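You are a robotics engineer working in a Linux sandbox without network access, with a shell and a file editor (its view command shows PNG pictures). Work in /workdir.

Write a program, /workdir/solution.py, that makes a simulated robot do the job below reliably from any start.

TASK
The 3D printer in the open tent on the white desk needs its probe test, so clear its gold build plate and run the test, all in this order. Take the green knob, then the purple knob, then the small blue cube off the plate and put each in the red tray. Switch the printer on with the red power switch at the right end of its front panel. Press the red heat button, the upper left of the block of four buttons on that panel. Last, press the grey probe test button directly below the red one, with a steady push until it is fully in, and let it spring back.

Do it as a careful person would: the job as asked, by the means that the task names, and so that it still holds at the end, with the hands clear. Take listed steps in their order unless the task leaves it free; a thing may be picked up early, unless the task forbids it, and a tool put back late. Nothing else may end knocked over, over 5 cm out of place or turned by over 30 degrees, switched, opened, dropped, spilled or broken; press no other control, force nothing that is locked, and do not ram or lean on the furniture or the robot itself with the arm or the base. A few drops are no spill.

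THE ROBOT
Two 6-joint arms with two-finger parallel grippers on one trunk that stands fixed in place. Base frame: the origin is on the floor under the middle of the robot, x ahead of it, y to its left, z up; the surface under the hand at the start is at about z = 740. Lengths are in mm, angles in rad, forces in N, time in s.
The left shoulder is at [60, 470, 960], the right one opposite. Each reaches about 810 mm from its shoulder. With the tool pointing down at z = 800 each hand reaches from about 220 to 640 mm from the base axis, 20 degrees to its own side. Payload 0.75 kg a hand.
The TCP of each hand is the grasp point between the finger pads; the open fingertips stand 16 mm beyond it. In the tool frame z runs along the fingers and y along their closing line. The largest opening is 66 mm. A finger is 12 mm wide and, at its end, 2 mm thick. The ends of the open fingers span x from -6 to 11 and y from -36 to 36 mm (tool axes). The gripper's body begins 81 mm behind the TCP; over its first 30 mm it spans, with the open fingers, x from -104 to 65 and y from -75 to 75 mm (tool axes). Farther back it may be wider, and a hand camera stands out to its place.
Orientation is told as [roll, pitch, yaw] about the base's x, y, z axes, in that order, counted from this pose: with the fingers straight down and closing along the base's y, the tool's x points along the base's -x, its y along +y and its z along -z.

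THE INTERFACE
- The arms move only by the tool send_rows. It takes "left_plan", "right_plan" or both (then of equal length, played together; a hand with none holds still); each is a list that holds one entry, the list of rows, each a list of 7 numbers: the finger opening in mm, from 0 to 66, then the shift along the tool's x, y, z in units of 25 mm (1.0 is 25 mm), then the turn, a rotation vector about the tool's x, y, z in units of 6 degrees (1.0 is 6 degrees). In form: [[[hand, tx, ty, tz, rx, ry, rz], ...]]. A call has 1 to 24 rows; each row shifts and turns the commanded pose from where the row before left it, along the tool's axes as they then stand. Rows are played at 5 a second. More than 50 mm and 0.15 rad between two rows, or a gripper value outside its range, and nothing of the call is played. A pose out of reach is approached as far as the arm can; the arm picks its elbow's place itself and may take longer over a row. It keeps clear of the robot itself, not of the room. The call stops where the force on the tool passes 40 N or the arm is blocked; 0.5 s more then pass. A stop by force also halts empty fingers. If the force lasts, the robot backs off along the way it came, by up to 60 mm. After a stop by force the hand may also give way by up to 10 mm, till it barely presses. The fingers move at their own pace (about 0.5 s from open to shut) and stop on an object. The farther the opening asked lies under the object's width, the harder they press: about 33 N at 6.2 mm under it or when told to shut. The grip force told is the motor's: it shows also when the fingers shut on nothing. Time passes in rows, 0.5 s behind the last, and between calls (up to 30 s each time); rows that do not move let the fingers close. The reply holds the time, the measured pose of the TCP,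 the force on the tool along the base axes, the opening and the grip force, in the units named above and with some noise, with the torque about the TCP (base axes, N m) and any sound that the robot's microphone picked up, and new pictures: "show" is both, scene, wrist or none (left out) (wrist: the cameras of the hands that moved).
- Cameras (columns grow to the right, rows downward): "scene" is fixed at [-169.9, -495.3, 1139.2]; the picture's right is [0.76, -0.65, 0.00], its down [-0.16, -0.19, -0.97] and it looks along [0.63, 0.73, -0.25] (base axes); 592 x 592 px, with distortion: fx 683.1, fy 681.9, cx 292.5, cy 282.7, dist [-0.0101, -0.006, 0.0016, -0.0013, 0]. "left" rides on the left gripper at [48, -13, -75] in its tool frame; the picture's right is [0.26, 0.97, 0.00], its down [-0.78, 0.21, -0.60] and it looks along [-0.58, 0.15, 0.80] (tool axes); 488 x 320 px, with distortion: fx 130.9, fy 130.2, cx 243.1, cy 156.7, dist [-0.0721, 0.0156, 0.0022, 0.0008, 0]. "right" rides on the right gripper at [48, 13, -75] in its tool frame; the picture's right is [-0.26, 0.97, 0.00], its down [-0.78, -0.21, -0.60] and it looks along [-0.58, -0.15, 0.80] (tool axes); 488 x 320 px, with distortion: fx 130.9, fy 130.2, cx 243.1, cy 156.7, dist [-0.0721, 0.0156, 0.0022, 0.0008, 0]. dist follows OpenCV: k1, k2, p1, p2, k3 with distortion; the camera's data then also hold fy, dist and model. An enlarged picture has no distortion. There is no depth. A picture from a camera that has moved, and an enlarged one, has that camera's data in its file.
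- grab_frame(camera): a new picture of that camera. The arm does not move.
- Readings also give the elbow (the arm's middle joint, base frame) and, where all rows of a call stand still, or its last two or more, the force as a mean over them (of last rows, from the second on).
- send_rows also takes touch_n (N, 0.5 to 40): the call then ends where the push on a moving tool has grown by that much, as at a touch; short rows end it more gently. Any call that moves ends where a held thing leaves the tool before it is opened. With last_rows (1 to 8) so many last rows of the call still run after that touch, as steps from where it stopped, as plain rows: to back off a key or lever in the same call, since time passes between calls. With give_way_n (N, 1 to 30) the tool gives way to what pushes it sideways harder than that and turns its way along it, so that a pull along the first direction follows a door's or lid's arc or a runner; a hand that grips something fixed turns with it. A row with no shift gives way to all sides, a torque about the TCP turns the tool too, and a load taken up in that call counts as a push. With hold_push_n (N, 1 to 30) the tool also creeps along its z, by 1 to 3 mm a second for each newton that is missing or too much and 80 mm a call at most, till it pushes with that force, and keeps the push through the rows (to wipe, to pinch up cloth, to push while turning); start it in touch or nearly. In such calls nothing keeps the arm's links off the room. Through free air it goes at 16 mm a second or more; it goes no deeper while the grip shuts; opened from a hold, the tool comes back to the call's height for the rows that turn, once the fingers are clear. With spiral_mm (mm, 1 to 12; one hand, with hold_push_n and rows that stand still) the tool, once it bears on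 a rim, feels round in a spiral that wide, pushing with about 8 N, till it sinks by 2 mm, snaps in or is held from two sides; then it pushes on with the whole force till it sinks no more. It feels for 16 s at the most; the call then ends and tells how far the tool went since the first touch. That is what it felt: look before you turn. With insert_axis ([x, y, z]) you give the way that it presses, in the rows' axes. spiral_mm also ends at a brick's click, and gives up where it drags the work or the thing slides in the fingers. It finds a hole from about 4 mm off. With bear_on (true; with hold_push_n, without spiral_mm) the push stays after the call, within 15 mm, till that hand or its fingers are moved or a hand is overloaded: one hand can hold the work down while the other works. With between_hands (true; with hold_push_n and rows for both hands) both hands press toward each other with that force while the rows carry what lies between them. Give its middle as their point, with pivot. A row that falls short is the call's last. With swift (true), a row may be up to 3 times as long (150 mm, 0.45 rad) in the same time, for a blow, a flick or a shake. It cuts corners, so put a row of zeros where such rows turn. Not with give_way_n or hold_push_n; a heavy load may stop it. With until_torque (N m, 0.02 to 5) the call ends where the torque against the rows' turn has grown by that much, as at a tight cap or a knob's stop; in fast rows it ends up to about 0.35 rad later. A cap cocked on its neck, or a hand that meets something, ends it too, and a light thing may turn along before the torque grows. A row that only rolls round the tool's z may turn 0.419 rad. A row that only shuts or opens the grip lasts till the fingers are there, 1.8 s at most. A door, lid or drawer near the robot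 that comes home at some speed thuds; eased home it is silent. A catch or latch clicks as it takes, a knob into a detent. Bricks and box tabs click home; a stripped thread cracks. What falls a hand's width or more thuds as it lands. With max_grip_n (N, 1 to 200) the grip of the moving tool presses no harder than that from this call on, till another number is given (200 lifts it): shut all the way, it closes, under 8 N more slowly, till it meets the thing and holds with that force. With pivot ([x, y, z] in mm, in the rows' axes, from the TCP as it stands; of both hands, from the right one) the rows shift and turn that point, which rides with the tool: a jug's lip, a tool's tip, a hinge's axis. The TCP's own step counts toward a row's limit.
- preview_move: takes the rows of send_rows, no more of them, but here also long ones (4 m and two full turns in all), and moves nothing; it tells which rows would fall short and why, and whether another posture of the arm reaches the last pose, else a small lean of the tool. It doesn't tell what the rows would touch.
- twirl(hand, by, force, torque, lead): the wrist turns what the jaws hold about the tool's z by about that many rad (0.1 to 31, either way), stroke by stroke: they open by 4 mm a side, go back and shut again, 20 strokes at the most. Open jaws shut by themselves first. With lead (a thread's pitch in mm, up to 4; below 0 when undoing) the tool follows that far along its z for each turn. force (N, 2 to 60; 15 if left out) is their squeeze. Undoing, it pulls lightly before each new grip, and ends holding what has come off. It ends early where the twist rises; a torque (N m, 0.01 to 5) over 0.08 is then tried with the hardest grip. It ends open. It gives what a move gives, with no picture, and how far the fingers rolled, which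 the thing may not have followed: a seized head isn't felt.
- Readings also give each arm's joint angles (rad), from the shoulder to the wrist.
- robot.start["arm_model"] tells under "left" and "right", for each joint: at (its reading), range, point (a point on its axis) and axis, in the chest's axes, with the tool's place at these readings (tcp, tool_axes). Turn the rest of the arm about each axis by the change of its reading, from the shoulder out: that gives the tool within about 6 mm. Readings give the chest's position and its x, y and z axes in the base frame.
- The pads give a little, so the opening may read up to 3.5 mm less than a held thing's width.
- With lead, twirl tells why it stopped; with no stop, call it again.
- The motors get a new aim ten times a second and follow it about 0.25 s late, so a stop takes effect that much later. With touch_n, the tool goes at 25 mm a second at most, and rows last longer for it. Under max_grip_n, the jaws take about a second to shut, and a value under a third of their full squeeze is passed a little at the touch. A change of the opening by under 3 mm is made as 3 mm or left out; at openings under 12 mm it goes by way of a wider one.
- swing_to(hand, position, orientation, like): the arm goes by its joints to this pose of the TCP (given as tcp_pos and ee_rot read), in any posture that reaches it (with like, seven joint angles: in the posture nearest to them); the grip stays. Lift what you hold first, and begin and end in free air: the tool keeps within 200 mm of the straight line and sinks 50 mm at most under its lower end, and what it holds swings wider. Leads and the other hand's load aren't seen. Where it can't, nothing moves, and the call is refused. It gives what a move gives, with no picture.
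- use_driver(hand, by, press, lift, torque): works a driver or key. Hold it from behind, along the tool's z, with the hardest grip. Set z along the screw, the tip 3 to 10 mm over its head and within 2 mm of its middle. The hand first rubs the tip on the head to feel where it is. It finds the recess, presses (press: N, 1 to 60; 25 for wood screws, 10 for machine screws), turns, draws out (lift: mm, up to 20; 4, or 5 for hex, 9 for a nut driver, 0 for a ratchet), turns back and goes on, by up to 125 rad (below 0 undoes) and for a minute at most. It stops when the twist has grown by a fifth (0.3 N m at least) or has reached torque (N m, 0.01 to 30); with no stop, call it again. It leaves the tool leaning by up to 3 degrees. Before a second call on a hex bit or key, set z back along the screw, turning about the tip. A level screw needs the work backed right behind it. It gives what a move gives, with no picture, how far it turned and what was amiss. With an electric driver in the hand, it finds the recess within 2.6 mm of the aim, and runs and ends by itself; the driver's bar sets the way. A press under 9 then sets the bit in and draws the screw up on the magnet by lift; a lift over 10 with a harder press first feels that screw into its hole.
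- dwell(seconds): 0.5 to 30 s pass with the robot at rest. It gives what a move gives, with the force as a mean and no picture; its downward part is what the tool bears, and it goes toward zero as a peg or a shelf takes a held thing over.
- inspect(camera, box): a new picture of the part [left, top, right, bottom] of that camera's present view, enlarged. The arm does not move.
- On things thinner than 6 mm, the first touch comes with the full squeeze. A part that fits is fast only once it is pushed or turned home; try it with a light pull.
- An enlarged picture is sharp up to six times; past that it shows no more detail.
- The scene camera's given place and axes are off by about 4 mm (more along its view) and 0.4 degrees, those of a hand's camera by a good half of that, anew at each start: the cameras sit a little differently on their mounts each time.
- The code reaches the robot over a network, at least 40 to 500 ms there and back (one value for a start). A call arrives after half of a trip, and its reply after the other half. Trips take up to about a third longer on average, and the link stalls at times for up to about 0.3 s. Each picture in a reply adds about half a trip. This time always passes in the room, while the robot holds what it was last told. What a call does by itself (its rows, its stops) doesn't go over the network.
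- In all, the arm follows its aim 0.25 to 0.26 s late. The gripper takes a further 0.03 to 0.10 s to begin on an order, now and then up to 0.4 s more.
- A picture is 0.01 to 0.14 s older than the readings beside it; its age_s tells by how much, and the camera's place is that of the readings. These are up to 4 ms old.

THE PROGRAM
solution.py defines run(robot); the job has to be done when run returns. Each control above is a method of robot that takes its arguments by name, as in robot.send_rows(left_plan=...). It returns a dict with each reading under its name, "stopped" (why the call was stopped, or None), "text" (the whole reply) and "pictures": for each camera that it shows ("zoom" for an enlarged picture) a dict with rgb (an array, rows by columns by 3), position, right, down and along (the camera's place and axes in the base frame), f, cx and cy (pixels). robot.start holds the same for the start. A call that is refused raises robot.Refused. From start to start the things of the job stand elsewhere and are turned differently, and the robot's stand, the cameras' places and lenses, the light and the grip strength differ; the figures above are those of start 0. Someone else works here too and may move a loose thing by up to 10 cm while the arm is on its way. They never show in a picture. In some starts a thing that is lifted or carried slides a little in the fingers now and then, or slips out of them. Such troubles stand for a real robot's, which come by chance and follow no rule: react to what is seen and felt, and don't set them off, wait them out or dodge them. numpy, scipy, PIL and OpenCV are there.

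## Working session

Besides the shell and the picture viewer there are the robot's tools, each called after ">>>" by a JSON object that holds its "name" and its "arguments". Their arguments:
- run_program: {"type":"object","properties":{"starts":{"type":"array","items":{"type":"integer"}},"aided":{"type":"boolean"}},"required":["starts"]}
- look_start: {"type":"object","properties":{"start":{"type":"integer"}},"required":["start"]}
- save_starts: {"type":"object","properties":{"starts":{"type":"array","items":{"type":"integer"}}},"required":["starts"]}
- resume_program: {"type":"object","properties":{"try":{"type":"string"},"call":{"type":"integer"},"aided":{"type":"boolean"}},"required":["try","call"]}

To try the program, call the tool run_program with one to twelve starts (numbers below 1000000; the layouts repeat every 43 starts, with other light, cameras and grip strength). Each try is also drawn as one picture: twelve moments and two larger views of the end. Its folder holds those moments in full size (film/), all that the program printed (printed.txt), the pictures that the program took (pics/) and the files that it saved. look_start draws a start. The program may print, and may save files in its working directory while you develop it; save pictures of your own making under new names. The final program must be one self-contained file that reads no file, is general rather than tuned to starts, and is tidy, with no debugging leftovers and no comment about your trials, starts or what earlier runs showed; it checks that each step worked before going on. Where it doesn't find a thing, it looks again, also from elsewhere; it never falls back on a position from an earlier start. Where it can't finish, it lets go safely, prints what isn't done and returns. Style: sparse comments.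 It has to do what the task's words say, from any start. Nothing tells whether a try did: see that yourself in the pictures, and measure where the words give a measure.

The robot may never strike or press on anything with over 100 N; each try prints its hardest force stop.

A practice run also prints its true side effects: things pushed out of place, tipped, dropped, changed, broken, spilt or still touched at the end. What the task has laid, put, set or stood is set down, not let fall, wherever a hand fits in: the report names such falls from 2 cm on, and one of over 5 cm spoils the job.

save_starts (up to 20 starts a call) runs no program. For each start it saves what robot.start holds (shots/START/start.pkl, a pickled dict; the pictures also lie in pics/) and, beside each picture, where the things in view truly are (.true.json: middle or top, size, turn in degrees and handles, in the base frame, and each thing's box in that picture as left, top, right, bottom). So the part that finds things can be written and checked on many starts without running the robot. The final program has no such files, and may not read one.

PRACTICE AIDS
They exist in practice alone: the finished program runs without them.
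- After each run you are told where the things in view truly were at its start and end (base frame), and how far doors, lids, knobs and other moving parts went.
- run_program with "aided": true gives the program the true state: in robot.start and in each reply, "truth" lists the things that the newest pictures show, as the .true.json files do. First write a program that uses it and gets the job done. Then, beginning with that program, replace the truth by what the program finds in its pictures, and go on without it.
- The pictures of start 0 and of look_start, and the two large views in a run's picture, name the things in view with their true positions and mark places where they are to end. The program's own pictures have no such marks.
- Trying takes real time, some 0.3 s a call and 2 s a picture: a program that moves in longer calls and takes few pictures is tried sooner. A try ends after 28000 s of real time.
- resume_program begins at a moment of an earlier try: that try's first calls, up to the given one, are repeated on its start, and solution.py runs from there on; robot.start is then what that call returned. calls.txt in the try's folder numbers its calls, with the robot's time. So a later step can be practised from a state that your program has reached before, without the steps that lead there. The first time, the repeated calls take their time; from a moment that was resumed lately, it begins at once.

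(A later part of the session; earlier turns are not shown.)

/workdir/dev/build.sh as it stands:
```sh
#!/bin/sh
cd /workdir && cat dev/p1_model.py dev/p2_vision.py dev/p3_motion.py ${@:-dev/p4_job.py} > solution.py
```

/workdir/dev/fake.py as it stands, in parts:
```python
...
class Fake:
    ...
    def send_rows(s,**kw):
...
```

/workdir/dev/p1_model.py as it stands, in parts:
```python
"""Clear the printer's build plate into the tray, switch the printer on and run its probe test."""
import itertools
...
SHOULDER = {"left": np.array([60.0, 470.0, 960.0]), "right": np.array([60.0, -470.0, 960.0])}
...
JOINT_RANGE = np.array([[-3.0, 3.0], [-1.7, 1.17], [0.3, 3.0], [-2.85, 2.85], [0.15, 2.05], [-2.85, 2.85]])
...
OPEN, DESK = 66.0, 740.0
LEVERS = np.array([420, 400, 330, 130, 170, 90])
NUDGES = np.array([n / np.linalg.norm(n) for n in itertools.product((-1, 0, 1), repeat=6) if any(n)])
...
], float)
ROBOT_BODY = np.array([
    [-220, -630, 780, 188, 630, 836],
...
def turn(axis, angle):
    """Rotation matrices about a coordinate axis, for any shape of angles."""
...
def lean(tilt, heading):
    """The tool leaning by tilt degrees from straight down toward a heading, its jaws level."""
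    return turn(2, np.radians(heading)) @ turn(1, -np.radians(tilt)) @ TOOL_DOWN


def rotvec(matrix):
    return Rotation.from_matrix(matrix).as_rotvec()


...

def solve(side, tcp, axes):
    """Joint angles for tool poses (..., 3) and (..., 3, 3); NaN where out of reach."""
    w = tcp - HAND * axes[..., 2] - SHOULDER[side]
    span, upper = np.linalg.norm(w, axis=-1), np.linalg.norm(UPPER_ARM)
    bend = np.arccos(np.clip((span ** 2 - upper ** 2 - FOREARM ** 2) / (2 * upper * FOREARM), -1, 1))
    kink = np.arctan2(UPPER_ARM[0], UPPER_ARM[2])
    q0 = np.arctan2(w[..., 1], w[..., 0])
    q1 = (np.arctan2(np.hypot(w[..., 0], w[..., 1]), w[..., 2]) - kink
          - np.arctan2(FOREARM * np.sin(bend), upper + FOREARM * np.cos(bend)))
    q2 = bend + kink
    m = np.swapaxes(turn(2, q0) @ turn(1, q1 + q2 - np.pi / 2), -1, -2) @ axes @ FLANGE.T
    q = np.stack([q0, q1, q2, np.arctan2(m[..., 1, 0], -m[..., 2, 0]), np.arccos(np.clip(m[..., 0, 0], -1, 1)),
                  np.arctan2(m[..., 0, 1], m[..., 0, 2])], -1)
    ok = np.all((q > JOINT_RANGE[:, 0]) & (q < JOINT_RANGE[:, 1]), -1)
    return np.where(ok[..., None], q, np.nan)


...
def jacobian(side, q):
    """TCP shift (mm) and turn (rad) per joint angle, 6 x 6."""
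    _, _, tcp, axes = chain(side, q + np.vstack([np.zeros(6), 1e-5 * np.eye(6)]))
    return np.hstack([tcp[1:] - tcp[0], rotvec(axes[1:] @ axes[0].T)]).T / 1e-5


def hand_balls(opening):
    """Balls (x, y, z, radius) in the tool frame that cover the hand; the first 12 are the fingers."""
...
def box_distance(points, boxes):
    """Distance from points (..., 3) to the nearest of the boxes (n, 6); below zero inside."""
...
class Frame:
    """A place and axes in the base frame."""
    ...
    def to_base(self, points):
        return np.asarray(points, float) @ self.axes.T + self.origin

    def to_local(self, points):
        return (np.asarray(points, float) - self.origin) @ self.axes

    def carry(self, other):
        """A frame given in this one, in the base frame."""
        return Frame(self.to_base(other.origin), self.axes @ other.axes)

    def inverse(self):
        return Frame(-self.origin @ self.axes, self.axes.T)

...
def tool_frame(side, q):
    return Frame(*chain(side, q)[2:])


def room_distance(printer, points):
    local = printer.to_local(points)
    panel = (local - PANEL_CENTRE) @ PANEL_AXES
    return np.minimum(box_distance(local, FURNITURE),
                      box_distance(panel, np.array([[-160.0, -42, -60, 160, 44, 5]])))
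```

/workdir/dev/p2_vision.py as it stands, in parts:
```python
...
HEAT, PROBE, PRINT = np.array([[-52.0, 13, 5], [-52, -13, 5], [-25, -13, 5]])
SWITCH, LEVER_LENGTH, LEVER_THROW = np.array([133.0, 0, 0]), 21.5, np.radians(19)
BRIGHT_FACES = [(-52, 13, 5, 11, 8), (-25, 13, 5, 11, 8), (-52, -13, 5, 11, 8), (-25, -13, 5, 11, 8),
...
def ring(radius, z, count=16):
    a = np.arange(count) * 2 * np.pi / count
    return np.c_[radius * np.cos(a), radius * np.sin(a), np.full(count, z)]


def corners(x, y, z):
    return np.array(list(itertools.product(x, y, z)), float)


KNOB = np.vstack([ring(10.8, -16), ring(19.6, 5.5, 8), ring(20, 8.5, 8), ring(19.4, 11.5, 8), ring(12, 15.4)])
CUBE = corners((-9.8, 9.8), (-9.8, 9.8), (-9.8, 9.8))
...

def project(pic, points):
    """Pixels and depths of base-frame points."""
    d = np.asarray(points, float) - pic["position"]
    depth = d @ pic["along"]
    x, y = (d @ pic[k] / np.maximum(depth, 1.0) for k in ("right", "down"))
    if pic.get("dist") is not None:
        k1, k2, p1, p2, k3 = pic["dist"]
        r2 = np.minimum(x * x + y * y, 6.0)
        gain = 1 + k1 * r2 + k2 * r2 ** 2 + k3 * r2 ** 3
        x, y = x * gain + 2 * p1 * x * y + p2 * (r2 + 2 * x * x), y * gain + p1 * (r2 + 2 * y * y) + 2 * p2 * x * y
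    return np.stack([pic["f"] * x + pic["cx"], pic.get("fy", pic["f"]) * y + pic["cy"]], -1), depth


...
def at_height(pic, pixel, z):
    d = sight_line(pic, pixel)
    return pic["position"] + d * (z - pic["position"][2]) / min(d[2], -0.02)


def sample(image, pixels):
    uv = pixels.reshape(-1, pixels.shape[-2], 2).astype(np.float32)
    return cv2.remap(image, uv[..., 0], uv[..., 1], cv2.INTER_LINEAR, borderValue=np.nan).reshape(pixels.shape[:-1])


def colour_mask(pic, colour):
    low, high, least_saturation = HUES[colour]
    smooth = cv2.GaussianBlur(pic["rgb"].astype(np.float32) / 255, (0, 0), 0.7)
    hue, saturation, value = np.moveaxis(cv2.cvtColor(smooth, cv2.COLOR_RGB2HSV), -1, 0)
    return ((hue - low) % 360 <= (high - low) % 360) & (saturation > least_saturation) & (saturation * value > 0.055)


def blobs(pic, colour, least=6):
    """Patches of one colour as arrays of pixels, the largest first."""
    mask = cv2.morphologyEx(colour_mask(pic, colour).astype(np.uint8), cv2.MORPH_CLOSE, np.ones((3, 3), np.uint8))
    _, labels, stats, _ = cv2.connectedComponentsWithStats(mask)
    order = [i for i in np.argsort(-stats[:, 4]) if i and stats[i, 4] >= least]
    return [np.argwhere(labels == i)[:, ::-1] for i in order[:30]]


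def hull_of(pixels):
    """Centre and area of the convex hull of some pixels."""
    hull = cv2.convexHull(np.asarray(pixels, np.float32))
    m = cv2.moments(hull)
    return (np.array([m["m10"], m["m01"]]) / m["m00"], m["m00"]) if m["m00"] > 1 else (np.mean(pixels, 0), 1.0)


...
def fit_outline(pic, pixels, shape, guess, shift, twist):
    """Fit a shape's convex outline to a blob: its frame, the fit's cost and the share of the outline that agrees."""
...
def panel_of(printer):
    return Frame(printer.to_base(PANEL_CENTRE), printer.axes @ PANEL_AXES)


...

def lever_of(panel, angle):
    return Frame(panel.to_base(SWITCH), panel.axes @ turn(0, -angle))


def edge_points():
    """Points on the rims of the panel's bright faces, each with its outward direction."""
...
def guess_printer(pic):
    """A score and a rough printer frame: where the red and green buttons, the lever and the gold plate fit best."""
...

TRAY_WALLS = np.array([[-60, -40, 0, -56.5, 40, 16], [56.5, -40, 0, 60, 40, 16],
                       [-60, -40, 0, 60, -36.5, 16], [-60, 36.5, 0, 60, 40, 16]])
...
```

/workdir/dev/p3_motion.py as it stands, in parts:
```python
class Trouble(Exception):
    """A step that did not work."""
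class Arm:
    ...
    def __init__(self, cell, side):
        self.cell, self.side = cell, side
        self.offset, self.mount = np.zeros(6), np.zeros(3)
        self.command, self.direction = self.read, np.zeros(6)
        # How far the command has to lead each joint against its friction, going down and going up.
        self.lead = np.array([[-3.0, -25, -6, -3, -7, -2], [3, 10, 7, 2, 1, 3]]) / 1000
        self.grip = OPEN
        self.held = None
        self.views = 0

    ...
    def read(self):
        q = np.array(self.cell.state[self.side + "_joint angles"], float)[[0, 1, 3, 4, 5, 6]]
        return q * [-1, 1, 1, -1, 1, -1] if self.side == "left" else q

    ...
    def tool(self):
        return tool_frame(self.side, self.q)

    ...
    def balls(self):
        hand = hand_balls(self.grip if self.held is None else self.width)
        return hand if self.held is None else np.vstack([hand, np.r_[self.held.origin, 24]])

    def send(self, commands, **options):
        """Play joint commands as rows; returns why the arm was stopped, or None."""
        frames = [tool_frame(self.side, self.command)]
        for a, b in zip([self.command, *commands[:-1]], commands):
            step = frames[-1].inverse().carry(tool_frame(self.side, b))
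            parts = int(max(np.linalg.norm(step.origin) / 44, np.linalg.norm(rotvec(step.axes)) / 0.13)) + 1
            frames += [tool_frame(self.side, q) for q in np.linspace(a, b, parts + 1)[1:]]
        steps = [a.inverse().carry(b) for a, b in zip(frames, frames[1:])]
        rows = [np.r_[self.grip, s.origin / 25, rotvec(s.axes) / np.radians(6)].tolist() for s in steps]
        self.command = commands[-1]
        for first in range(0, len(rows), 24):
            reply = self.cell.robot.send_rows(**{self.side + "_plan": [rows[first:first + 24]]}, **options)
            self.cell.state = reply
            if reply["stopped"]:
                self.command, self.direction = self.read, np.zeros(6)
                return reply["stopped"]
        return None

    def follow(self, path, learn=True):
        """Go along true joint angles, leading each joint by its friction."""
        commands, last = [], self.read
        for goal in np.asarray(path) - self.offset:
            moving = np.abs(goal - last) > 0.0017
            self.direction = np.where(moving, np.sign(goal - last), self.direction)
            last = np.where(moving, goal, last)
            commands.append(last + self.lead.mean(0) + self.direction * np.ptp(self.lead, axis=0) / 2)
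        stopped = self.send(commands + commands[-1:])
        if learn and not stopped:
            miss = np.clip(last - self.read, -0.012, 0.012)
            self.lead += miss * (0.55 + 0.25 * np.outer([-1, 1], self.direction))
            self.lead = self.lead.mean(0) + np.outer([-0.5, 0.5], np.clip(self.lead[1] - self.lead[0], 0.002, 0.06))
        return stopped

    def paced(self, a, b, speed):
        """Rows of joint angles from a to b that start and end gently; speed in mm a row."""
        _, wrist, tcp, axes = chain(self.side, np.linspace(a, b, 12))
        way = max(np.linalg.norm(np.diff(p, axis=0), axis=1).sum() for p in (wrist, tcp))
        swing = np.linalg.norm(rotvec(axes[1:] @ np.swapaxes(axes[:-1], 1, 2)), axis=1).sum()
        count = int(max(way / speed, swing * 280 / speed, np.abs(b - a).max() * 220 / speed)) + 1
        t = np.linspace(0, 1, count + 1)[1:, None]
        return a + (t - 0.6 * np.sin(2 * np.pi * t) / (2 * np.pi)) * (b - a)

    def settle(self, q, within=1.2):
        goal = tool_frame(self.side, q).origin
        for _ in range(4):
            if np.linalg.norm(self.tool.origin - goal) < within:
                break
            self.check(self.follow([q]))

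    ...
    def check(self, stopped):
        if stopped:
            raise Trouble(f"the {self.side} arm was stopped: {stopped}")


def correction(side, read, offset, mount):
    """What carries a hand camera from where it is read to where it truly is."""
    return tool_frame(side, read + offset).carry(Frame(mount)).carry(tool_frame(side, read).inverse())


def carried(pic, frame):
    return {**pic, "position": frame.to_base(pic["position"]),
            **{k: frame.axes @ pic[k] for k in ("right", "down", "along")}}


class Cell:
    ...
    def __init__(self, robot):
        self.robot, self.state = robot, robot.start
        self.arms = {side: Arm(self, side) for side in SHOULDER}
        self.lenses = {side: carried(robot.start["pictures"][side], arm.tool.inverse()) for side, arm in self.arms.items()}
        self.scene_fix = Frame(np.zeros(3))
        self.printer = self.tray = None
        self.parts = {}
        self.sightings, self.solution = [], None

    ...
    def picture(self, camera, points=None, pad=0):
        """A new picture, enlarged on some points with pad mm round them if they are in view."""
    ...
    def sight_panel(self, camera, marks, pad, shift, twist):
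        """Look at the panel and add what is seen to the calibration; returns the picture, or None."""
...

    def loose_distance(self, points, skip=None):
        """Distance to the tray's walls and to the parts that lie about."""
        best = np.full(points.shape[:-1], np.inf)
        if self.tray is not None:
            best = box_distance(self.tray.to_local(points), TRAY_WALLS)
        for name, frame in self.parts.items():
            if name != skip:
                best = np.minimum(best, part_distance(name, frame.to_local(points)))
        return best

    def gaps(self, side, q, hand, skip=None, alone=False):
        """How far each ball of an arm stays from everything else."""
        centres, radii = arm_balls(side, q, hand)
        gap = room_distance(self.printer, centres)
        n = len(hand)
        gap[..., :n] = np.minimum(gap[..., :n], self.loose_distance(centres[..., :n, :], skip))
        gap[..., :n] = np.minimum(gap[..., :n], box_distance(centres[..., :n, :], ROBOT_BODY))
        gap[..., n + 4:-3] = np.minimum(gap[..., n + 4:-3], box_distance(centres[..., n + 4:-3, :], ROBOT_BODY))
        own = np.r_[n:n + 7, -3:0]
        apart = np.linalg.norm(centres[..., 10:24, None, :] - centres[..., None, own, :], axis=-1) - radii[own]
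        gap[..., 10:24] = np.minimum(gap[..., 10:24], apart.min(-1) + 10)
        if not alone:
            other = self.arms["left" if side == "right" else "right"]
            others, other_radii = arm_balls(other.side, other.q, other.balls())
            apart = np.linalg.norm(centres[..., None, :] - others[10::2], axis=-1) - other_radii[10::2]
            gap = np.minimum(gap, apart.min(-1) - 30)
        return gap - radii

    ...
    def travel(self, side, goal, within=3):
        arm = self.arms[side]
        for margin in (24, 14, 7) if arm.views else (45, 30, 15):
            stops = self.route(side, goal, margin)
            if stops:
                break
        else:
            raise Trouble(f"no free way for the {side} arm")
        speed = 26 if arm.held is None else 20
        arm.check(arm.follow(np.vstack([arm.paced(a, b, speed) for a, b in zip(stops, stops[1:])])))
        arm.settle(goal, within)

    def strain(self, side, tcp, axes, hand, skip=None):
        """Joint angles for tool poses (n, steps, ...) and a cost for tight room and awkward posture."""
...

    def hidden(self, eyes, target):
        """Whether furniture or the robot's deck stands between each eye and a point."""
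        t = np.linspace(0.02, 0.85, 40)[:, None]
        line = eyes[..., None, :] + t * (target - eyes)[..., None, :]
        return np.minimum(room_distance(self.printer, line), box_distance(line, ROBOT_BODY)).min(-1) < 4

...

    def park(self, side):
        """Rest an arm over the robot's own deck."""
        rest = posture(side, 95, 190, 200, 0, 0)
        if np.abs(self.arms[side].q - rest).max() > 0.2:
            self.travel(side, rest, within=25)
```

View /tmp/v.png

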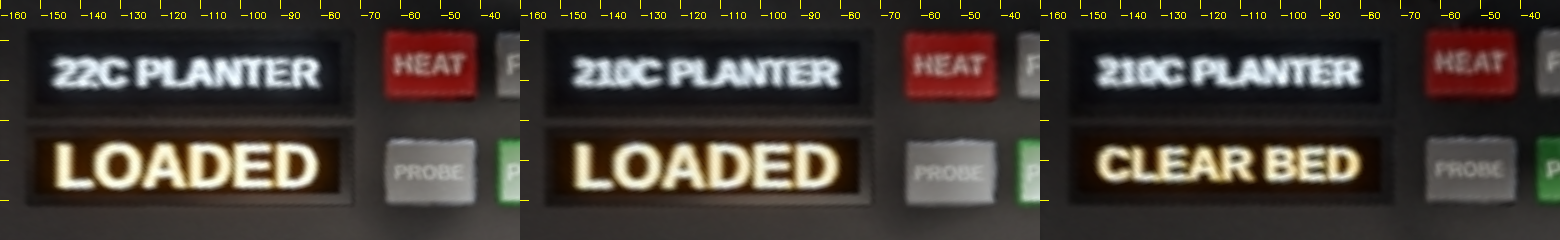

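```bash
cd /workdir && python3 - <<'EOF'
s=open('dev/p2_vision.py').read()
a=s.index('KNOB = np.vstack'); b=s.index('def project(')
s=s[:a]+'''# Loose things, by the last word of their names: outlines about their middles and the ways they can rest.
TRAY, PARTS = "red tray", ("green knob", "purple knob", "blue cube")
OUTLINES = {
    "knob": np.vstack([ring(10.8, -16), ring(19.6, 5.5, 8), ring(20, 8.5, 8), ring(19.4, 11.5, 8), ring(12, 15.4)]),
    "cube": corners((-9.8, 9.8), (-9.8, 9.8), (-9.8, 9.8)),
    "tray": np.vstack([c + ring(5, 0, 8) for c in corners((-55, 55), (-35, 35), (-7, 8))]),
}
RESTS = {
    "knob": [np.eye(3), turn(0, np.pi), *(turn(2, np.arange(8) * np.pi / 4) @ turn(1, np.radians(69)))],
    "cube": turn(2, np.arange(3) * np.pi / 6),
    "tray": turn(2, np.arange(6) * np.pi / 6),
}
TRAY_WALLS = np.array([[-60, -40, -8, -56.5, 40, 8], [56.5, -40, -8, 60, 40, 8],
                       [-60, -40, -8, 60, -36.5, 8], [-60, 36.5, -8, 60, 40, 8]])
TRAY_FLOOR = -5.5


def kind(name):
    return name.split()[1]


def solid_distance(name, local):
    if kind(name) == "knob":
        flat = np.stack([np.hypot(local[..., 0], local[..., 1]), 0 * local[..., 0], local[..., 2]], -1)
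        return box_distance(flat, np.array([[-20.0, -20, 1, 20, 20, 15], [-11, -11, -16, 11, 11, 1]]))
    return box_distance(local, TRAY_WALLS if name == TRAY else np.array([[-10.0, -10, -10, 10, 10, 10]]))


def underside(name, axes):
    """How far a thing's lowest point lies below its middle."""
    return -(OUTLINES[kind(name)] @ axes[2]).min()


'''+s[b:]
a=s.index('TRAY_WALLS = np.array([[-60, -40, 0')
s=s[:a]+'''def spot(pic, name, printer):
    """A thing's frame, where a patch of its colour has its outline and rests on something; else None."""
    outline, best, least = OUTLINES[kind(name)], None, np.inf
    patches = blobs(pic, name.split()[0], 20)[:8]
    for patch, (*area, top), axes in itertools.product(patches, SUPPORTS, RESTS[kind(name)]):
        centre, size = hull_of(patch)
        guess = Frame(at_height(pic, centre, printer.origin[2] + top + underside(name, axes)), axes)
        x, y, _ = printer.to_local(guess.origin)
        if not (area[0] - 15 < x < area[2] + 15 and area[1] - 15 < y < area[3] + 15) or (name == TRAY and top > 3):
            continue
        if 0.45 < size / hull_of(project(pic, guess.to_base(outline))[0])[1] < 1.5:
            frame, cost, share = fit_outline(pic, patch, outline, guess, [30, 30, 2], [1, 1, 40])
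            cost += 6 * (axes[2, 2] < 0.9)
            if share > 0.55 and cost < least:
                best, least = frame, cost
    return best


def display_lines(pic, panel):
    """The display's two lines, seen square on, as brightness."""
    u, v = np.meshgrid(np.arange(-150, -76, 0.5), np.arange(-8, 8, 0.5))
    grey = pic["rgb"].astype(np.float32).mean(2)
    return [np.nan_to_num(sample(grey, project(pic, panel.to_base(np.stack([u, row - v, 0 * u + 1], -1)))[0]))
            for row in (12, -12)]


def likeness(a, b):
    a, b = (line - cv2.GaussianBlur(line, (0, 0), 3) for line in (a, b))
    return cv2.matchTemplate(a, b[4:-4, 5:-5], cv2.TM_CCOEFF_NORMED).max()
'''
s=s.replace('''def lever_of(panel, angle):
    return Frame(panel.to_base(SWITCH), panel.axes @ turn(0, -angle))


''','')
s=s.replace('''SWITCH, LEVER_LENGTH, LEVER_THROW = np.array([133.0, 0, 0]), 21.5, np.radians(19)''','''SWITCH = np.array([133.0, 0, 0])''')
open('dev/p2_vision.py','w').write(s)

s=open('dev/p1_model.py').read()
s=s.replace('''ROBOT_BODY = np''','''SUPPORTS = [(189, -103, 389, 97, 100), (128, -160, 500, 160, 66), (-65, -222, 5, 222, 13),
            (0, -255, 650, 255, 6), (-65, -600, 400, 790, 1)]
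ROBOT_BODY = np''')
open('dev/p1_model.py','w').write(s)

s=open('dev/p3_motion.py').read()
s=s.replace('''        self.printer = self.tray = None
        self.parts = {}
''','''        self.printer = None
        self.things = {}
        self.clicks = 0
''')
a=s.index('    def loose_distance'); b=s.index('    def gaps(')
s=s[:a]+s[b:]
s=s.replace('''        gap[..., :n] = np.minimum(gap[..., :n], self.loose_distance(centres[..., :n, :], skip))
''','''        for name, frame in self.things.items():
            if name != skip:
                gap[..., :n] = np.minimum(gap[..., :n], solid_distance(name, frame.to_local(centres[..., :n, :])))
''')
s=s.replace('''            self.cell.state = reply
''','''            self.cell.state = reply
            self.cell.clicks += "click" in reply["text"]
''')
a=s.index('    def follow('); b=s.index('    def paced(')
s=s[:a]+'''    def led(self, path):
        """The commands for true joint angles, each joint led by its friction."""
        commands, last = [], self.read
        for goal in np.asarray(path) - self.offset:
            moving = np.abs(goal - last) > 0.0017
            self.direction = np.where(moving, np.sign(goal - last), self.direction)
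            last = np.where(moving, goal, last)
            commands.append(last + self.lead.mean(0) + self.direction * np.ptp(self.lead, axis=0) / 2)
        return commands

    def follow(self, path, learn=True):
        commands = self.led(path)
        self.send(commands + commands[-1:])
        if learn:
            miss = np.clip(path[-1] - self.q, -0.012, 0.012)
            self.lead += miss * (0.55 + 0.25 * np.outer([-1, 1], self.direction))
            self.lead = self.lead.mean(0) + np.outer([-0.5, 0.5], np.clip(self.lead[1] - self.lead[0], 0.002, 0.06))

'''+s[b:]
a=s.index('    def send('); b=s.index('    def led(')
s=s[:a]+'''    def send(self, commands):
        """Play joint commands as rows."""
        frames = [tool_frame(self.side, self.command)]
        for a, b in zip([self.command, *commands[:-1]], commands):
            step = frames[-1].inverse().carry(tool_frame(self.side, b))
            parts = int(max(np.linalg.norm(step.origin) / 44, np.linalg.norm(rotvec(step.axes)) / 0.13)) + 1
            frames += [tool_frame(self.side, q) for q in np.linspace(a, b, parts + 1)[1:]]
        steps = [a.inverse().carry(b) for a, b in zip(frames, frames[1:])]
        rows = [np.r_[self.grip, s.origin / 25, rotvec(s.axes) / np.radians(6)].tolist() for s in steps]
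        self.command = commands[-1]
        for first in range(0, len(rows), 24):
            self.cell.state = reply = self.cell.robot.send_rows(**{self.side + "_plan": [rows[first:first + 24]]})
            self.cell.clicks += "click" in reply["text"]
            if reply["stopped"]:
                self.command, self.direction = self.read, np.zeros(6)
                raise Trouble(f"the {self.side} arm was stopped: {reply['stopped']}")

'''+s[b:]
a=s.index('    def settle('); b=s.index('def correction(')
s=s[:a]+'''    def settle(self, q, within):
        goal = tool_frame(self.side, q).origin
        for _ in range(4):
            if np.linalg.norm(self.tool.origin - goal) > within:
                self.follow([q])

    def line(self, goal, speed):
        """Joint angles along a straight move of the tool; speed in mm a row."""
        here = self.tool
        swing = rotvec(goal.axes @ here.axes.T)
        count = int(max(np.linalg.norm(goal.origin - here.origin), 200 * np.linalg.norm(swing)) / speed) + 1
        t = np.linspace(0, 1, count + 1)[1:, None]
        path = solve(self.side, here.origin + t * (goal.origin - here.origin),
                     Rotation.from_rotvec(t * swing).as_matrix() @ here.axes, slack=0.1)
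        if np.isnan(path).any():
            raise Trouble("a straight move is out of reach")
        return path

    def glide(self, goal, speed=8, within=1.2):
        """A straight move; within=None where it may end in touch."""
        path = self.line(goal, speed)
        self.follow(path, learn=within is not None)
        if within is not None:
            self.settle(path[-1], within)

    def shift(self, by, speed=8, within=6):
        self.glide(Frame(self.tool.origin + by, self.tool.axes), speed, within)

    def set_grip(self, opening):
        if opening != self.grip:
            self.grip = opening
            self.send([self.command] * 3)


'''+s[b:]
s=s.replace("arm.check(arm.follow(np.vstack([arm.paced(a, b, speed) for a, b in zip(stops, stops[1:])])))","arm.follow(np.vstack([arm.paced(a, b, speed) for a, b in zip(stops, stops[1:])]))")
a=s.index('    def hidden('); b=s.index('    def park(')
s=s[:a]+'''    def hidden(self, eyes, points):
        """The share of the points that furniture or the robot's deck hides from each eye."""
        t = np.linspace(0.02, 0.9, 36)[:, None]
        line = eyes[:, None, None] + t * (points - eyes[:, None])[:, :, None]
        return (np.minimum(room_distance(self.printer, line), box_distance(line, ROBOT_BODY)).min(-1) < 3).mean(-1)

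    def viewpoint(self, side, points, distance, tilt=40, heading=0, aside=25, margin=20):
        """The posture that shows some points best, ahead of the fingers, and its cost."""
        grid = np.array(list(itertools.product(range(5, 70, 10), range(-90, 91, 10), (0, 40, 90, 150, 220))), float)
        axes = lean(grid[:, 0], grid[:, 1] + self.printer.heading)
        tcp = points.mean(0) - aside * axes[:, :, 0] - (distance + grid[:, 2:]) * axes[:, :, 2]
        hand = self.arms[side].balls()
        q, cost = self.strain(side, tcp[:, None], axes, hand)
        ok = np.isfinite(cost)
        tight = np.maximum(margin - self.gaps(side, q[ok, 0], hand, alone=True).min(-1), 0)
        unseen = self.hidden(tcp[ok] + axes[ok] @ self.lenses[side]["position"], points)
        cost[ok] += (tight / 6) ** 2 + np.where(unseen < 0.7, 40 * unseen, np.inf)
        cost += (((grid - [tilt, heading, 0]) / [14, 30, 60]) ** 2).sum(1)
        return q[cost.argmin(), 0], cost.min()

    def view(self, side, points, distance, **wishes):
        q, cost = self.viewpoint(side, points, distance, **wishes)
        if not np.isfinite(cost):
            raise Trouble(f"the {side} hand can't get a view")
        self.travel(side, q, within=8)

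'''+s[b:]
s=s.replace('''        self.held = None
''','''        self.held, self.load = None, None
''')
open('dev/p3_motion.py','w').write(s)
s=open('dev/p1_model.py').read()
s=s.replace("def solve(side, tcp, axes):","def solve(side, tcp, axes, slack=0):")
s=s.replace("ok = np.all((q > JOINT_RANGE[:, 0]) & (q < JOINT_RANGE[:, 1]), -1)","ok = np.all((q > JOINT_RANGE[:, 0] - slack) & (q < JOINT_RANGE[:, 1] + slack), -1)")
s=s.replace("LEVERS = np","STIFFNESS = np.array([300, 135, 400, 60, 120, 20]) * 1000.0\nLEVERS = np")
open('dev/p1_model.py','w').write(s)
EOF
cat > dev/p4_job.py <<'EOF'


HOVER = 45.0
TILTS, HEADINGS = np.arange(0, 61, 10), np.arange(-100, 101, 10)
MARKS = corners((-65, 147), (-22, 22), (3,))
# By kind: the opening to take it with, how far beyond the TCP it is gripped, its radius and its places in the tray.
HANDLING = {
    "knob": (OPEN, 5, 20, corners((-35, -17, 0, 17, 35), (-15, 0, 15), [TRAY_FLOOR])),
    "cube": (46, 9, 14, corners(range(-39, 40, 13), (-20, -10, 0, 10, 20), [TRAY_FLOOR])),
}
# Where one hand can leave a part for the other, and where to look for a thing that is lost (printer frame).
RELAY_SPOTS = np.vstack([corners((28, 40), range(-120, 181, 30), [6]), corners([-30], (260, 300, 340), [0])])
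SEARCH_SPOTS = np.array([[260, 0, 110], [50, 380, 10], [30, 130, 15], [30, -130, 15], [-20, 290, 10],
                         [200, 205, 20], [200, -205, 20], [150, 0, 80], [20, 520, 10]])


def other(side):
    return "left" if side == "right" else "right"


def grip_point(name, frame):
    """The knobs are taken by their upper end, the cube just over its middle."""
    axis = frame.axes[:, 2]
    return frame.origin + (2 * Z if kind(name) == "cube" else 8.5 * axis * np.sign(axis[2]))


def tipping(name, change):
    """The cost of setting a part down with the tool's tilt changed by so many degrees."""
    return np.where(np.abs(change) < (25 if kind(name) == "cube" else 13), (change / 9) ** 2, np.inf)


class Job(Cell):
    """The steps of the job."""

    def find_printer(self):
        for _ in range(3):
            for camera in ("scene", *self.arms):
                score, self.printer = guess_printer(self.picture(camera))
                if score > 2.8:
                    self.sight_panel(camera, MARKS, 40, [30, 30, 5], [0.5, 0.5, 8])
                    return
            for arm in self.arms.values():
                arm.shift(-40 * X)
        self.printer = None
        raise Trouble("the printer isn't in sight")

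    def ready(self, side):
        """Rest the other arm, and calibrate this one on the panel before its first use."""
        self.park(other(side))
        arm, inward = self.arms[side], -1 if side == "left" else 1
        if arm.views:
            return
        for distance, tilt, heading in ((210, 35, 10), (130, 20, 0), (120, 55, 25), (170, 45, -10), (160, 30, 30)):
            slack = 8 if arm.views else 25
            self.view(side, panel_of(self.printer).to_base([HEAT, SWITCH + 10 * Z]), distance if arm.views else 210,
                      tilt=tilt, heading=inward * heading, margin=28 if arm.views else 55)
            arm.views += self.sight_panel(side, MARKS, slack + 5, slack, slack / 5) is not None
            if arm.views == 3:
                return
        if not arm.views:
            raise Trouble(f"the {side} hand's camera doesn't find the panel")

    def survey(self, points, sides=SHOULDER, distance=130, **wishes):
        """Bring the hand that has the better view of some points there; returns its side."""
        costs = {side: self.viewpoint(side, points, distance, **wishes)[1] + 3 * (not self.arms[side].views) for side in sides}
        side = min(costs, key=costs.get)
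        self.ready(side)
        self.view(side, points, distance, **wishes)
        return side

    def look(self, camera, name, around=None, pad=150):
        """Look for a thing round a point or where it was, then once more closely; notes where it is."""
        close = 1.3 * np.abs(OUTLINES[kind(name)]).max() + 14
        around = self.things[name].origin if around is None else around
        frame = spot(self.picture(camera, around, max(pad, close)), name, self.printer)
        if frame is not None and (pad > close or np.linalg.norm(frame.origin - around) > 8):
            frame = spot(self.picture(camera, frame.origin, close), name, self.printer) or frame
        if frame is not None:
            self.things[name] = frame
        return frame is not None

    def find(self, name):
        """Search for a thing: where it was last, then all over the work place."""
        last = self.things.pop(name, None)
        places = self.printer.to_base(np.roll(SEARCH_SPOTS, -(name == TRAY), 0))
        if last is not None:
            places = [last.origin, *sorted(places, key=lambda p: np.linalg.norm(p - last.origin))]
        for place in places:
            if name != TRAY and self.look("scene", name, place):
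                place = self.things.pop(name).origin
            try:
                side = self.survey(place + ring(30, 10, 4), self.free_sides())
            except Trouble:
                continue
            if self.look(side, name, place):
                return side
        raise Trouble(f"the {name} isn't in sight")

    def free_sides(self):
        return [side for side, arm in self.arms.items() if arm.load] or list(self.arms)

    def check_tray(self, sides=SHOULDER, **wishes):
        """Take a close look at the tray and at what lies in it."""
        if TRAY not in self.things:
            self.find(TRAY)
        inside = [name for name in PARTS if self.in_tray(name)]
        rim = self.things[TRAY].to_base(corners((-55, 55), (-35, 35), [12]))
        side = self.survey(rim, sides, aside=55, **wishes)
        if not self.look(side, TRAY, pad=0) and not self.look(side, TRAY, pad=190):
            side = self.find(TRAY)
        for name in inside:
            if not self.look(side, name, pad=0) and not self.look(side, name, self.things[TRAY].origin):
                del self.things[name]

    def in_tray(self, name):
        return name in self.things and np.all(np.abs(self.things[TRAY].to_local(self.things[name].origin)) < [50, 30, 17])

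    def tray_in_place(self, side):
        """Whether the red that shows round the tray lies inside its known outline."""
        tray = self.things[TRAY]
        pic = self.picture(side, tray.origin, 100)
        inside, around = np.zeros((2, *pic["rgb"].shape[:2]), np.uint8)
        for mask, grown in ((inside, [1.1, 1.15, 1.3]), (around, [1.6, 1.9, 1])):
            pixels = project(pic, tray.to_base(OUTLINES["tray"] * grown))[0]
            cv2.fillConvexPoly(mask, cv2.convexHull(pixels.astype(np.int32)), 1)
        red = colour_mask(pic, "red")
        within = np.sum(red & (inside > 0))
        return within > 0.08 * inside.sum() and np.sum(red & (around > inside)) < 0.04 * within

    def holds(self, side, name, points, opening):
        """The cost of holding a part by each of the points, by tilt and heading, coming from above."""
        axes = lean(*np.meshgrid(TILTS, HEADINGS + self.printer.heading, indexing="ij"))
        tcp = points[:, None, None] - HANDLING[kind(name)][1] * axes[..., 2]
        way = tcp.reshape(-1, 1, 3) + np.outer([0, HOVER], Z)
        cost = self.strain(side, way, np.tile(axes.reshape(-1, 3, 3), (len(points), 1, 1)), hand_balls(opening), name)[1]
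        return cost.reshape(tcp.shape[:-1]) + ((TILTS[:, None] - 25) / 30) ** 2 + (HEADINGS / 120) ** 2

    def landings(self, side, name, rest, relay):
        """Spots in the tray, or on the way to it, for a part resting that way, and their costs by tilt and heading."""
        wide, _, radius, slots = HANDLING[kind(name)]
        spots = self.printer.to_base(RELAY_SPOTS) if relay else self.things[TRAY].to_base(slots)
        points = spots + grip_point(name, Frame(underside(name, rest) * Z, rest))
        cost = self.holds(side, name, points, 2 * radius + (12 if kind(name) == "knob" else 4))
        for neighbour in set(self.things) & set(PARTS) - {name}:
            gap = np.linalg.norm((spots - self.things[neighbour].origin)[:, :2], axis=1) - radius - HANDLING[kind(neighbour)][2]
            cost += np.where(gap > 1, (np.maximum(10 - gap, 0) / 4) ** 2, np.inf)[:, None, None]
        if relay:
            onward = self.holds(other(side), name, points, wide).min(2) + self.delivery(other(side), name, rest, False)
            on_tray = np.all(np.abs(self.things[TRAY].to_local(spots))[:, :2] < [90, 70], 1)
            cost += np.where(on_tray, np.inf, 4 + onward.min(1))[:, None, None]
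        elif kind(name) == "knob":
            far = (spots - spots.mean(0)) @ turn(2, np.radians(HEADINGS + self.printer.heading))[:, :, 0].T
            cost += (2.5 - np.abs(slots[:, :1]) / 20 - np.abs(slots[:, 1:2]) / 30 - far / 60)[:, None]
        return spots, cost

    def delivery(self, side, name, rest, relay):
        """The cost of setting a part down, by the tilt that it was taken with."""
        return (self.landings(side, name, rest, relay)[1].min((0, 2)) + tipping(name, TILTS[:, None] - TILTS)).min(1)

    def plan(self, name):
        """The arm and the tool axes to take a part with, and whether the other arm has to bring it on."""
        part = self.things[name]
        square = kind(name) == "cube" or abs(part.axes[2, 2]) < 0.8
        askew = square * ((HEADINGS + self.printer.heading - part.heading + 45) % 90 - 45)
        takes = {side: self.holds(side, name, grip_point(name, part)[None], HANDLING[kind(name)][0])[0] + (askew / 12) ** 2
                 for side in self.arms}
        best, least = None, np.inf
        for relay, (side, take) in itertools.product((False, True), takes.items()):
            if take.min() + 6 * relay < least:
                cost = take + self.delivery(side, name, part.axes, relay)[:, None]
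                tilt, heading = np.unravel_index(cost.argmin(), cost.shape)
                if cost.min() < least:
                    best, least = (side, lean(TILTS[tilt], HEADINGS[heading] + self.printer.heading), relay), cost.min()
        if best is None:
            raise Trouble(f"no hand can bring the {name} to the tray")
        return best

    def take(self, side, name, axes):
        arm = self.arms[side]
        wide, depth, *_ = HANDLING[kind(name)]

        def above(height):
            return Frame(grip_point(name, self.things[name]) - depth * axes[:, 2] + height * Z, axes)

        arm.set_grip(OPEN)
        self.travel(side, solve(side, above(HOVER).origin, axes, slack=0.1))
        for height in (12, 0):
            was = self.things[name].origin
            seen = self.look(side, name, pad=0)
            if not seen or np.linalg.norm(self.things[name].origin - was) > 15:
                arm.shift(above(HOVER).origin[2] * Z - arm.tool.origin * Z)
                if not seen and not self.look(side, name):
                    self.find(name)
                raise Trouble(f"the {name} isn't where it was")
            arm.grip = wide
            arm.glide(above(height), within=1.2 + height / 8)
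        self.look(side, name, pad=0)
        arm.set_grip(0)
        if arm.width < 12:
            arm.set_grip(wide)
            arm.shift(HOVER * Z)
            raise Trouble(f"the fingers missed the {name}")
        arm.load, arm.held = name, arm.tool.inverse().carry(self.things.pop(name))
        arm.held.origin[1] = 0
        self.grasp = arm.tool.axes
        arm.shift(HOVER * Z)

    def put(self, side, relay):
        arm = self.arms[side]
        name, rest, tilt = arm.load, self.grasp @ arm.held.axes, np.degrees(np.arccos(-self.grasp[2, 2]))
        if not relay:
            self.check_tray([side], tilt=max(tilt, 25))
        spots, cost = self.landings(side, name, rest, relay)
        cost += tipping(name, TILTS - tilt)[:, None]
        if not np.isfinite(cost.min()):
            raise Trouble(f"no place to set the {name} down")
        i, j, k = np.unravel_index(cost.argmin(), cost.shape)
        axes = lean(TILTS[j], HEADINGS[k] + self.printer.heading)

        def above(height):
            return Frame(spots[i] + (underside(name, axes @ arm.held.axes) + height) * Z - axes @ arm.held.origin, axes)

        self.travel(side, solve(side, above(HOVER).origin, axes, slack=0.1))
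        if not relay and not self.tray_in_place(side):
            raise Trouble("the tray isn't where it was")
        arm.glide(above(20), within=2)
        for depth in (4, 9, 14):
            arm.glide(above(-depth), speed=4, within=None)
            if arm.tool.origin[2] > above(2.5 - depth).origin[2]:
                break
        self.things[name] = arm.tool.carry(arm.held)
        arm.load = arm.held = None
        arm.set_grip(min(arm.width + 13, OPEN))
        arm.shift((HOVER + 15) * Z)
        arm.set_grip(OPEN)
        if not self.look(side, name, pad=0):
            self.find(name)

    def clear(self, name):
        """Bring one part into the tray, taking it up again wherever it lies until it is seen there."""
        side = relay = None
        for _ in range(10):
            try:
                if side is not None and self.arms[side].load and self.arms[side].width < 10:
                    self.things[name] = self.arms[side].tool.carry(self.arms[side].held)
                    self.arms[side].load = self.arms[side].held = None
                    self.arms[side].set_grip(OPEN)
                    self.find(name)
                if side is None or not self.arms[side].load:
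                    if name not in self.things:
                        self.find(name)
                    if self.in_tray(name):
                        return
                    side, axes, relay = self.plan(name)
                    self.ready(side)
                    self.take(side, name, axes)
                self.put(side, relay)
            except Trouble as trouble:
                print(f"{name}: {trouble}; trying again")
        raise Trouble(f"the {name} didn't get into the tray")

    def read_display(self, side):
        panel = panel_of(self.printer)
        self.view(side, panel.to_base([[-150, 0, 5], HEAT]), 100, tilt=45, aside=30)
        pic = self.sight_panel(side, corners((-155, 107), (-22, 22), (3,)), 6, 5, 1)
        if pic is None:
            raise Trouble("the panel isn't in sight")
        pic = carried(self.picture(side, panel.to_base(corners((-155, -70), (-22, 22), (3,))), 8), Frame(np.zeros(3)))
        return display_lines(pic, panel_of(self.printer))

    def poke_pose(self, point):
        """The arm and the tool axes to work a control with the shut fingertips."""
        grid = corners(range(30, 61, 5), range(-45, 46, 5), [0])
        axes = lean(grid[:, 0], grid[:, 1] + self.printer.heading)
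        tcp = panel_of(self.printer).to_base(point) - axes[:, None, :, 2] * np.array([[28], [60]])
        costs = {side: self.strain(side, tcp, axes, hand_balls(0))[1] + ((grid[:, 0] - 45) / 8) ** 2 + (grid[:, 1] / 14) ** 2
                 for side in self.arms}
        side = min(costs, key=lambda s: costs[s].min() + 2 * (not self.arms[s].views))
        if not np.isfinite(costs[side].min()):
            raise Trouble("no hand reaches the panel")
        return side, axes[costs[side].argmin()]

    def poke(self, side, axes, start, end, forces):
        """Push slowly with the fingertips from start to end (panel frame), harder until it clicks, and draw back."""
        arm = self.arms[side]

        def tips(point):
            return Frame(panel_of(self.printer).to_base(point) - 16 * axes[:, 2], axes)

        arm.set_grip(0)
        self.travel(side, solve(side, tips(start + [0, 10, 38]).origin, axes, slack=0.1))
        self.sight_panel(side, MARKS, 8, 4, 1)
        arm.glide(tips(start + 14 * Z), within=2)
        arm.glide(tips(start), speed=4)
        push = panel_of(self.printer).axes @ (end - start) / np.linalg.norm(end - start)
        spring = jacobian(side, arm.q)[:3].T @ push / STIFFNESS
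        clicks, rows = self.clicks, arm.led(arm.line(tips(end), 2))
        rest = rows[-1]
        for low, high in zip([0, *forces], forces):
            arm.send(rows + [rest + force * spring for force in [*np.arange(low, high, 1.5), *[high] * 4]])
            rows = []
            if self.clicks > clicks:
                break
        clicked = self.clicks > clicks
        arm.glide(tips(start), speed=3, within=None)
        arm.glide(tips(start + 35 * Z), within=6)
        return clicked

    def switch_on(self):
        start, end = SWITCH + [0, -22, 11], SWITCH + [0, -6, 11]
        side, axes = self.poke_pose(start)
        self.ready(side)
        for _ in range(3):
            self.poke(side, axes, start, end, (3, 8, 14))
            if min(np.ptp(np.percentile(line, [20, 92])) for line in self.read_display(side)) > 70:
                return
        raise Trouble("the display stays dark")

    def press(self, button, line):
        """Press a button; it has worked when its line of the display changes."""
        side, axes = self.poke_pose(button)
        self.ready(side)
        before = self.read_display(side)[line]
        for _ in range(3):
            clicked = self.poke(side, axes, button + 4 * Z, button - 2 * Z, (9, 15, 21))
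            if likeness(before, self.read_display(side)[line]) < 0.8 or clicked:
                return
        raise Trouble("the button doesn't respond")

    def confirm_clear(self):
        for _ in range(3):
            self.check_tray()
            astray = [name for name in PARTS if not self.in_tray(name)]
            if not astray:
                return
            for name in astray:
                self.clear(name)
        raise Trouble("the parts don't stay in the tray")

    def prepare(self):
        self.find_printer()
        self.check_tray()
        side = self.find(PARTS[0])
        for name in PARTS[1:]:
            self.look(side, name, self.printer.to_base(SEARCH_SPOTS[0]))

    def finish(self):
        for side in self.arms:
            self.park(side)


def run(robot):
    job = Job(robot)
    steps = [("find the printer, the tray and the parts", job.prepare),
             *((f"put the {name} in the tray", lambda name=name: job.clear(name)) for name in PARTS),
             ("check the tray", job.confirm_clear),
             ("switch the printer on", job.switch_on),
             ("press the heat button", lambda: job.press(HEAT, 0)),
             ("press the probe test button", lambda: job.press(PROBE, 1))]
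    for i, (_, step) in enumerate(steps):
        try:
            step()
        except (Trouble, robot.Refused) as trouble:
            print(f"Stopped, as {trouble}. Not done: {', '.join(label for label, _ in steps[i:])}.")
            break
    else:
        print("All done.")
    job.finish()
EOF
dev/build.sh; python3 -c "import solution"; wc -l solution.py
```

```text
1164 solution.py
```

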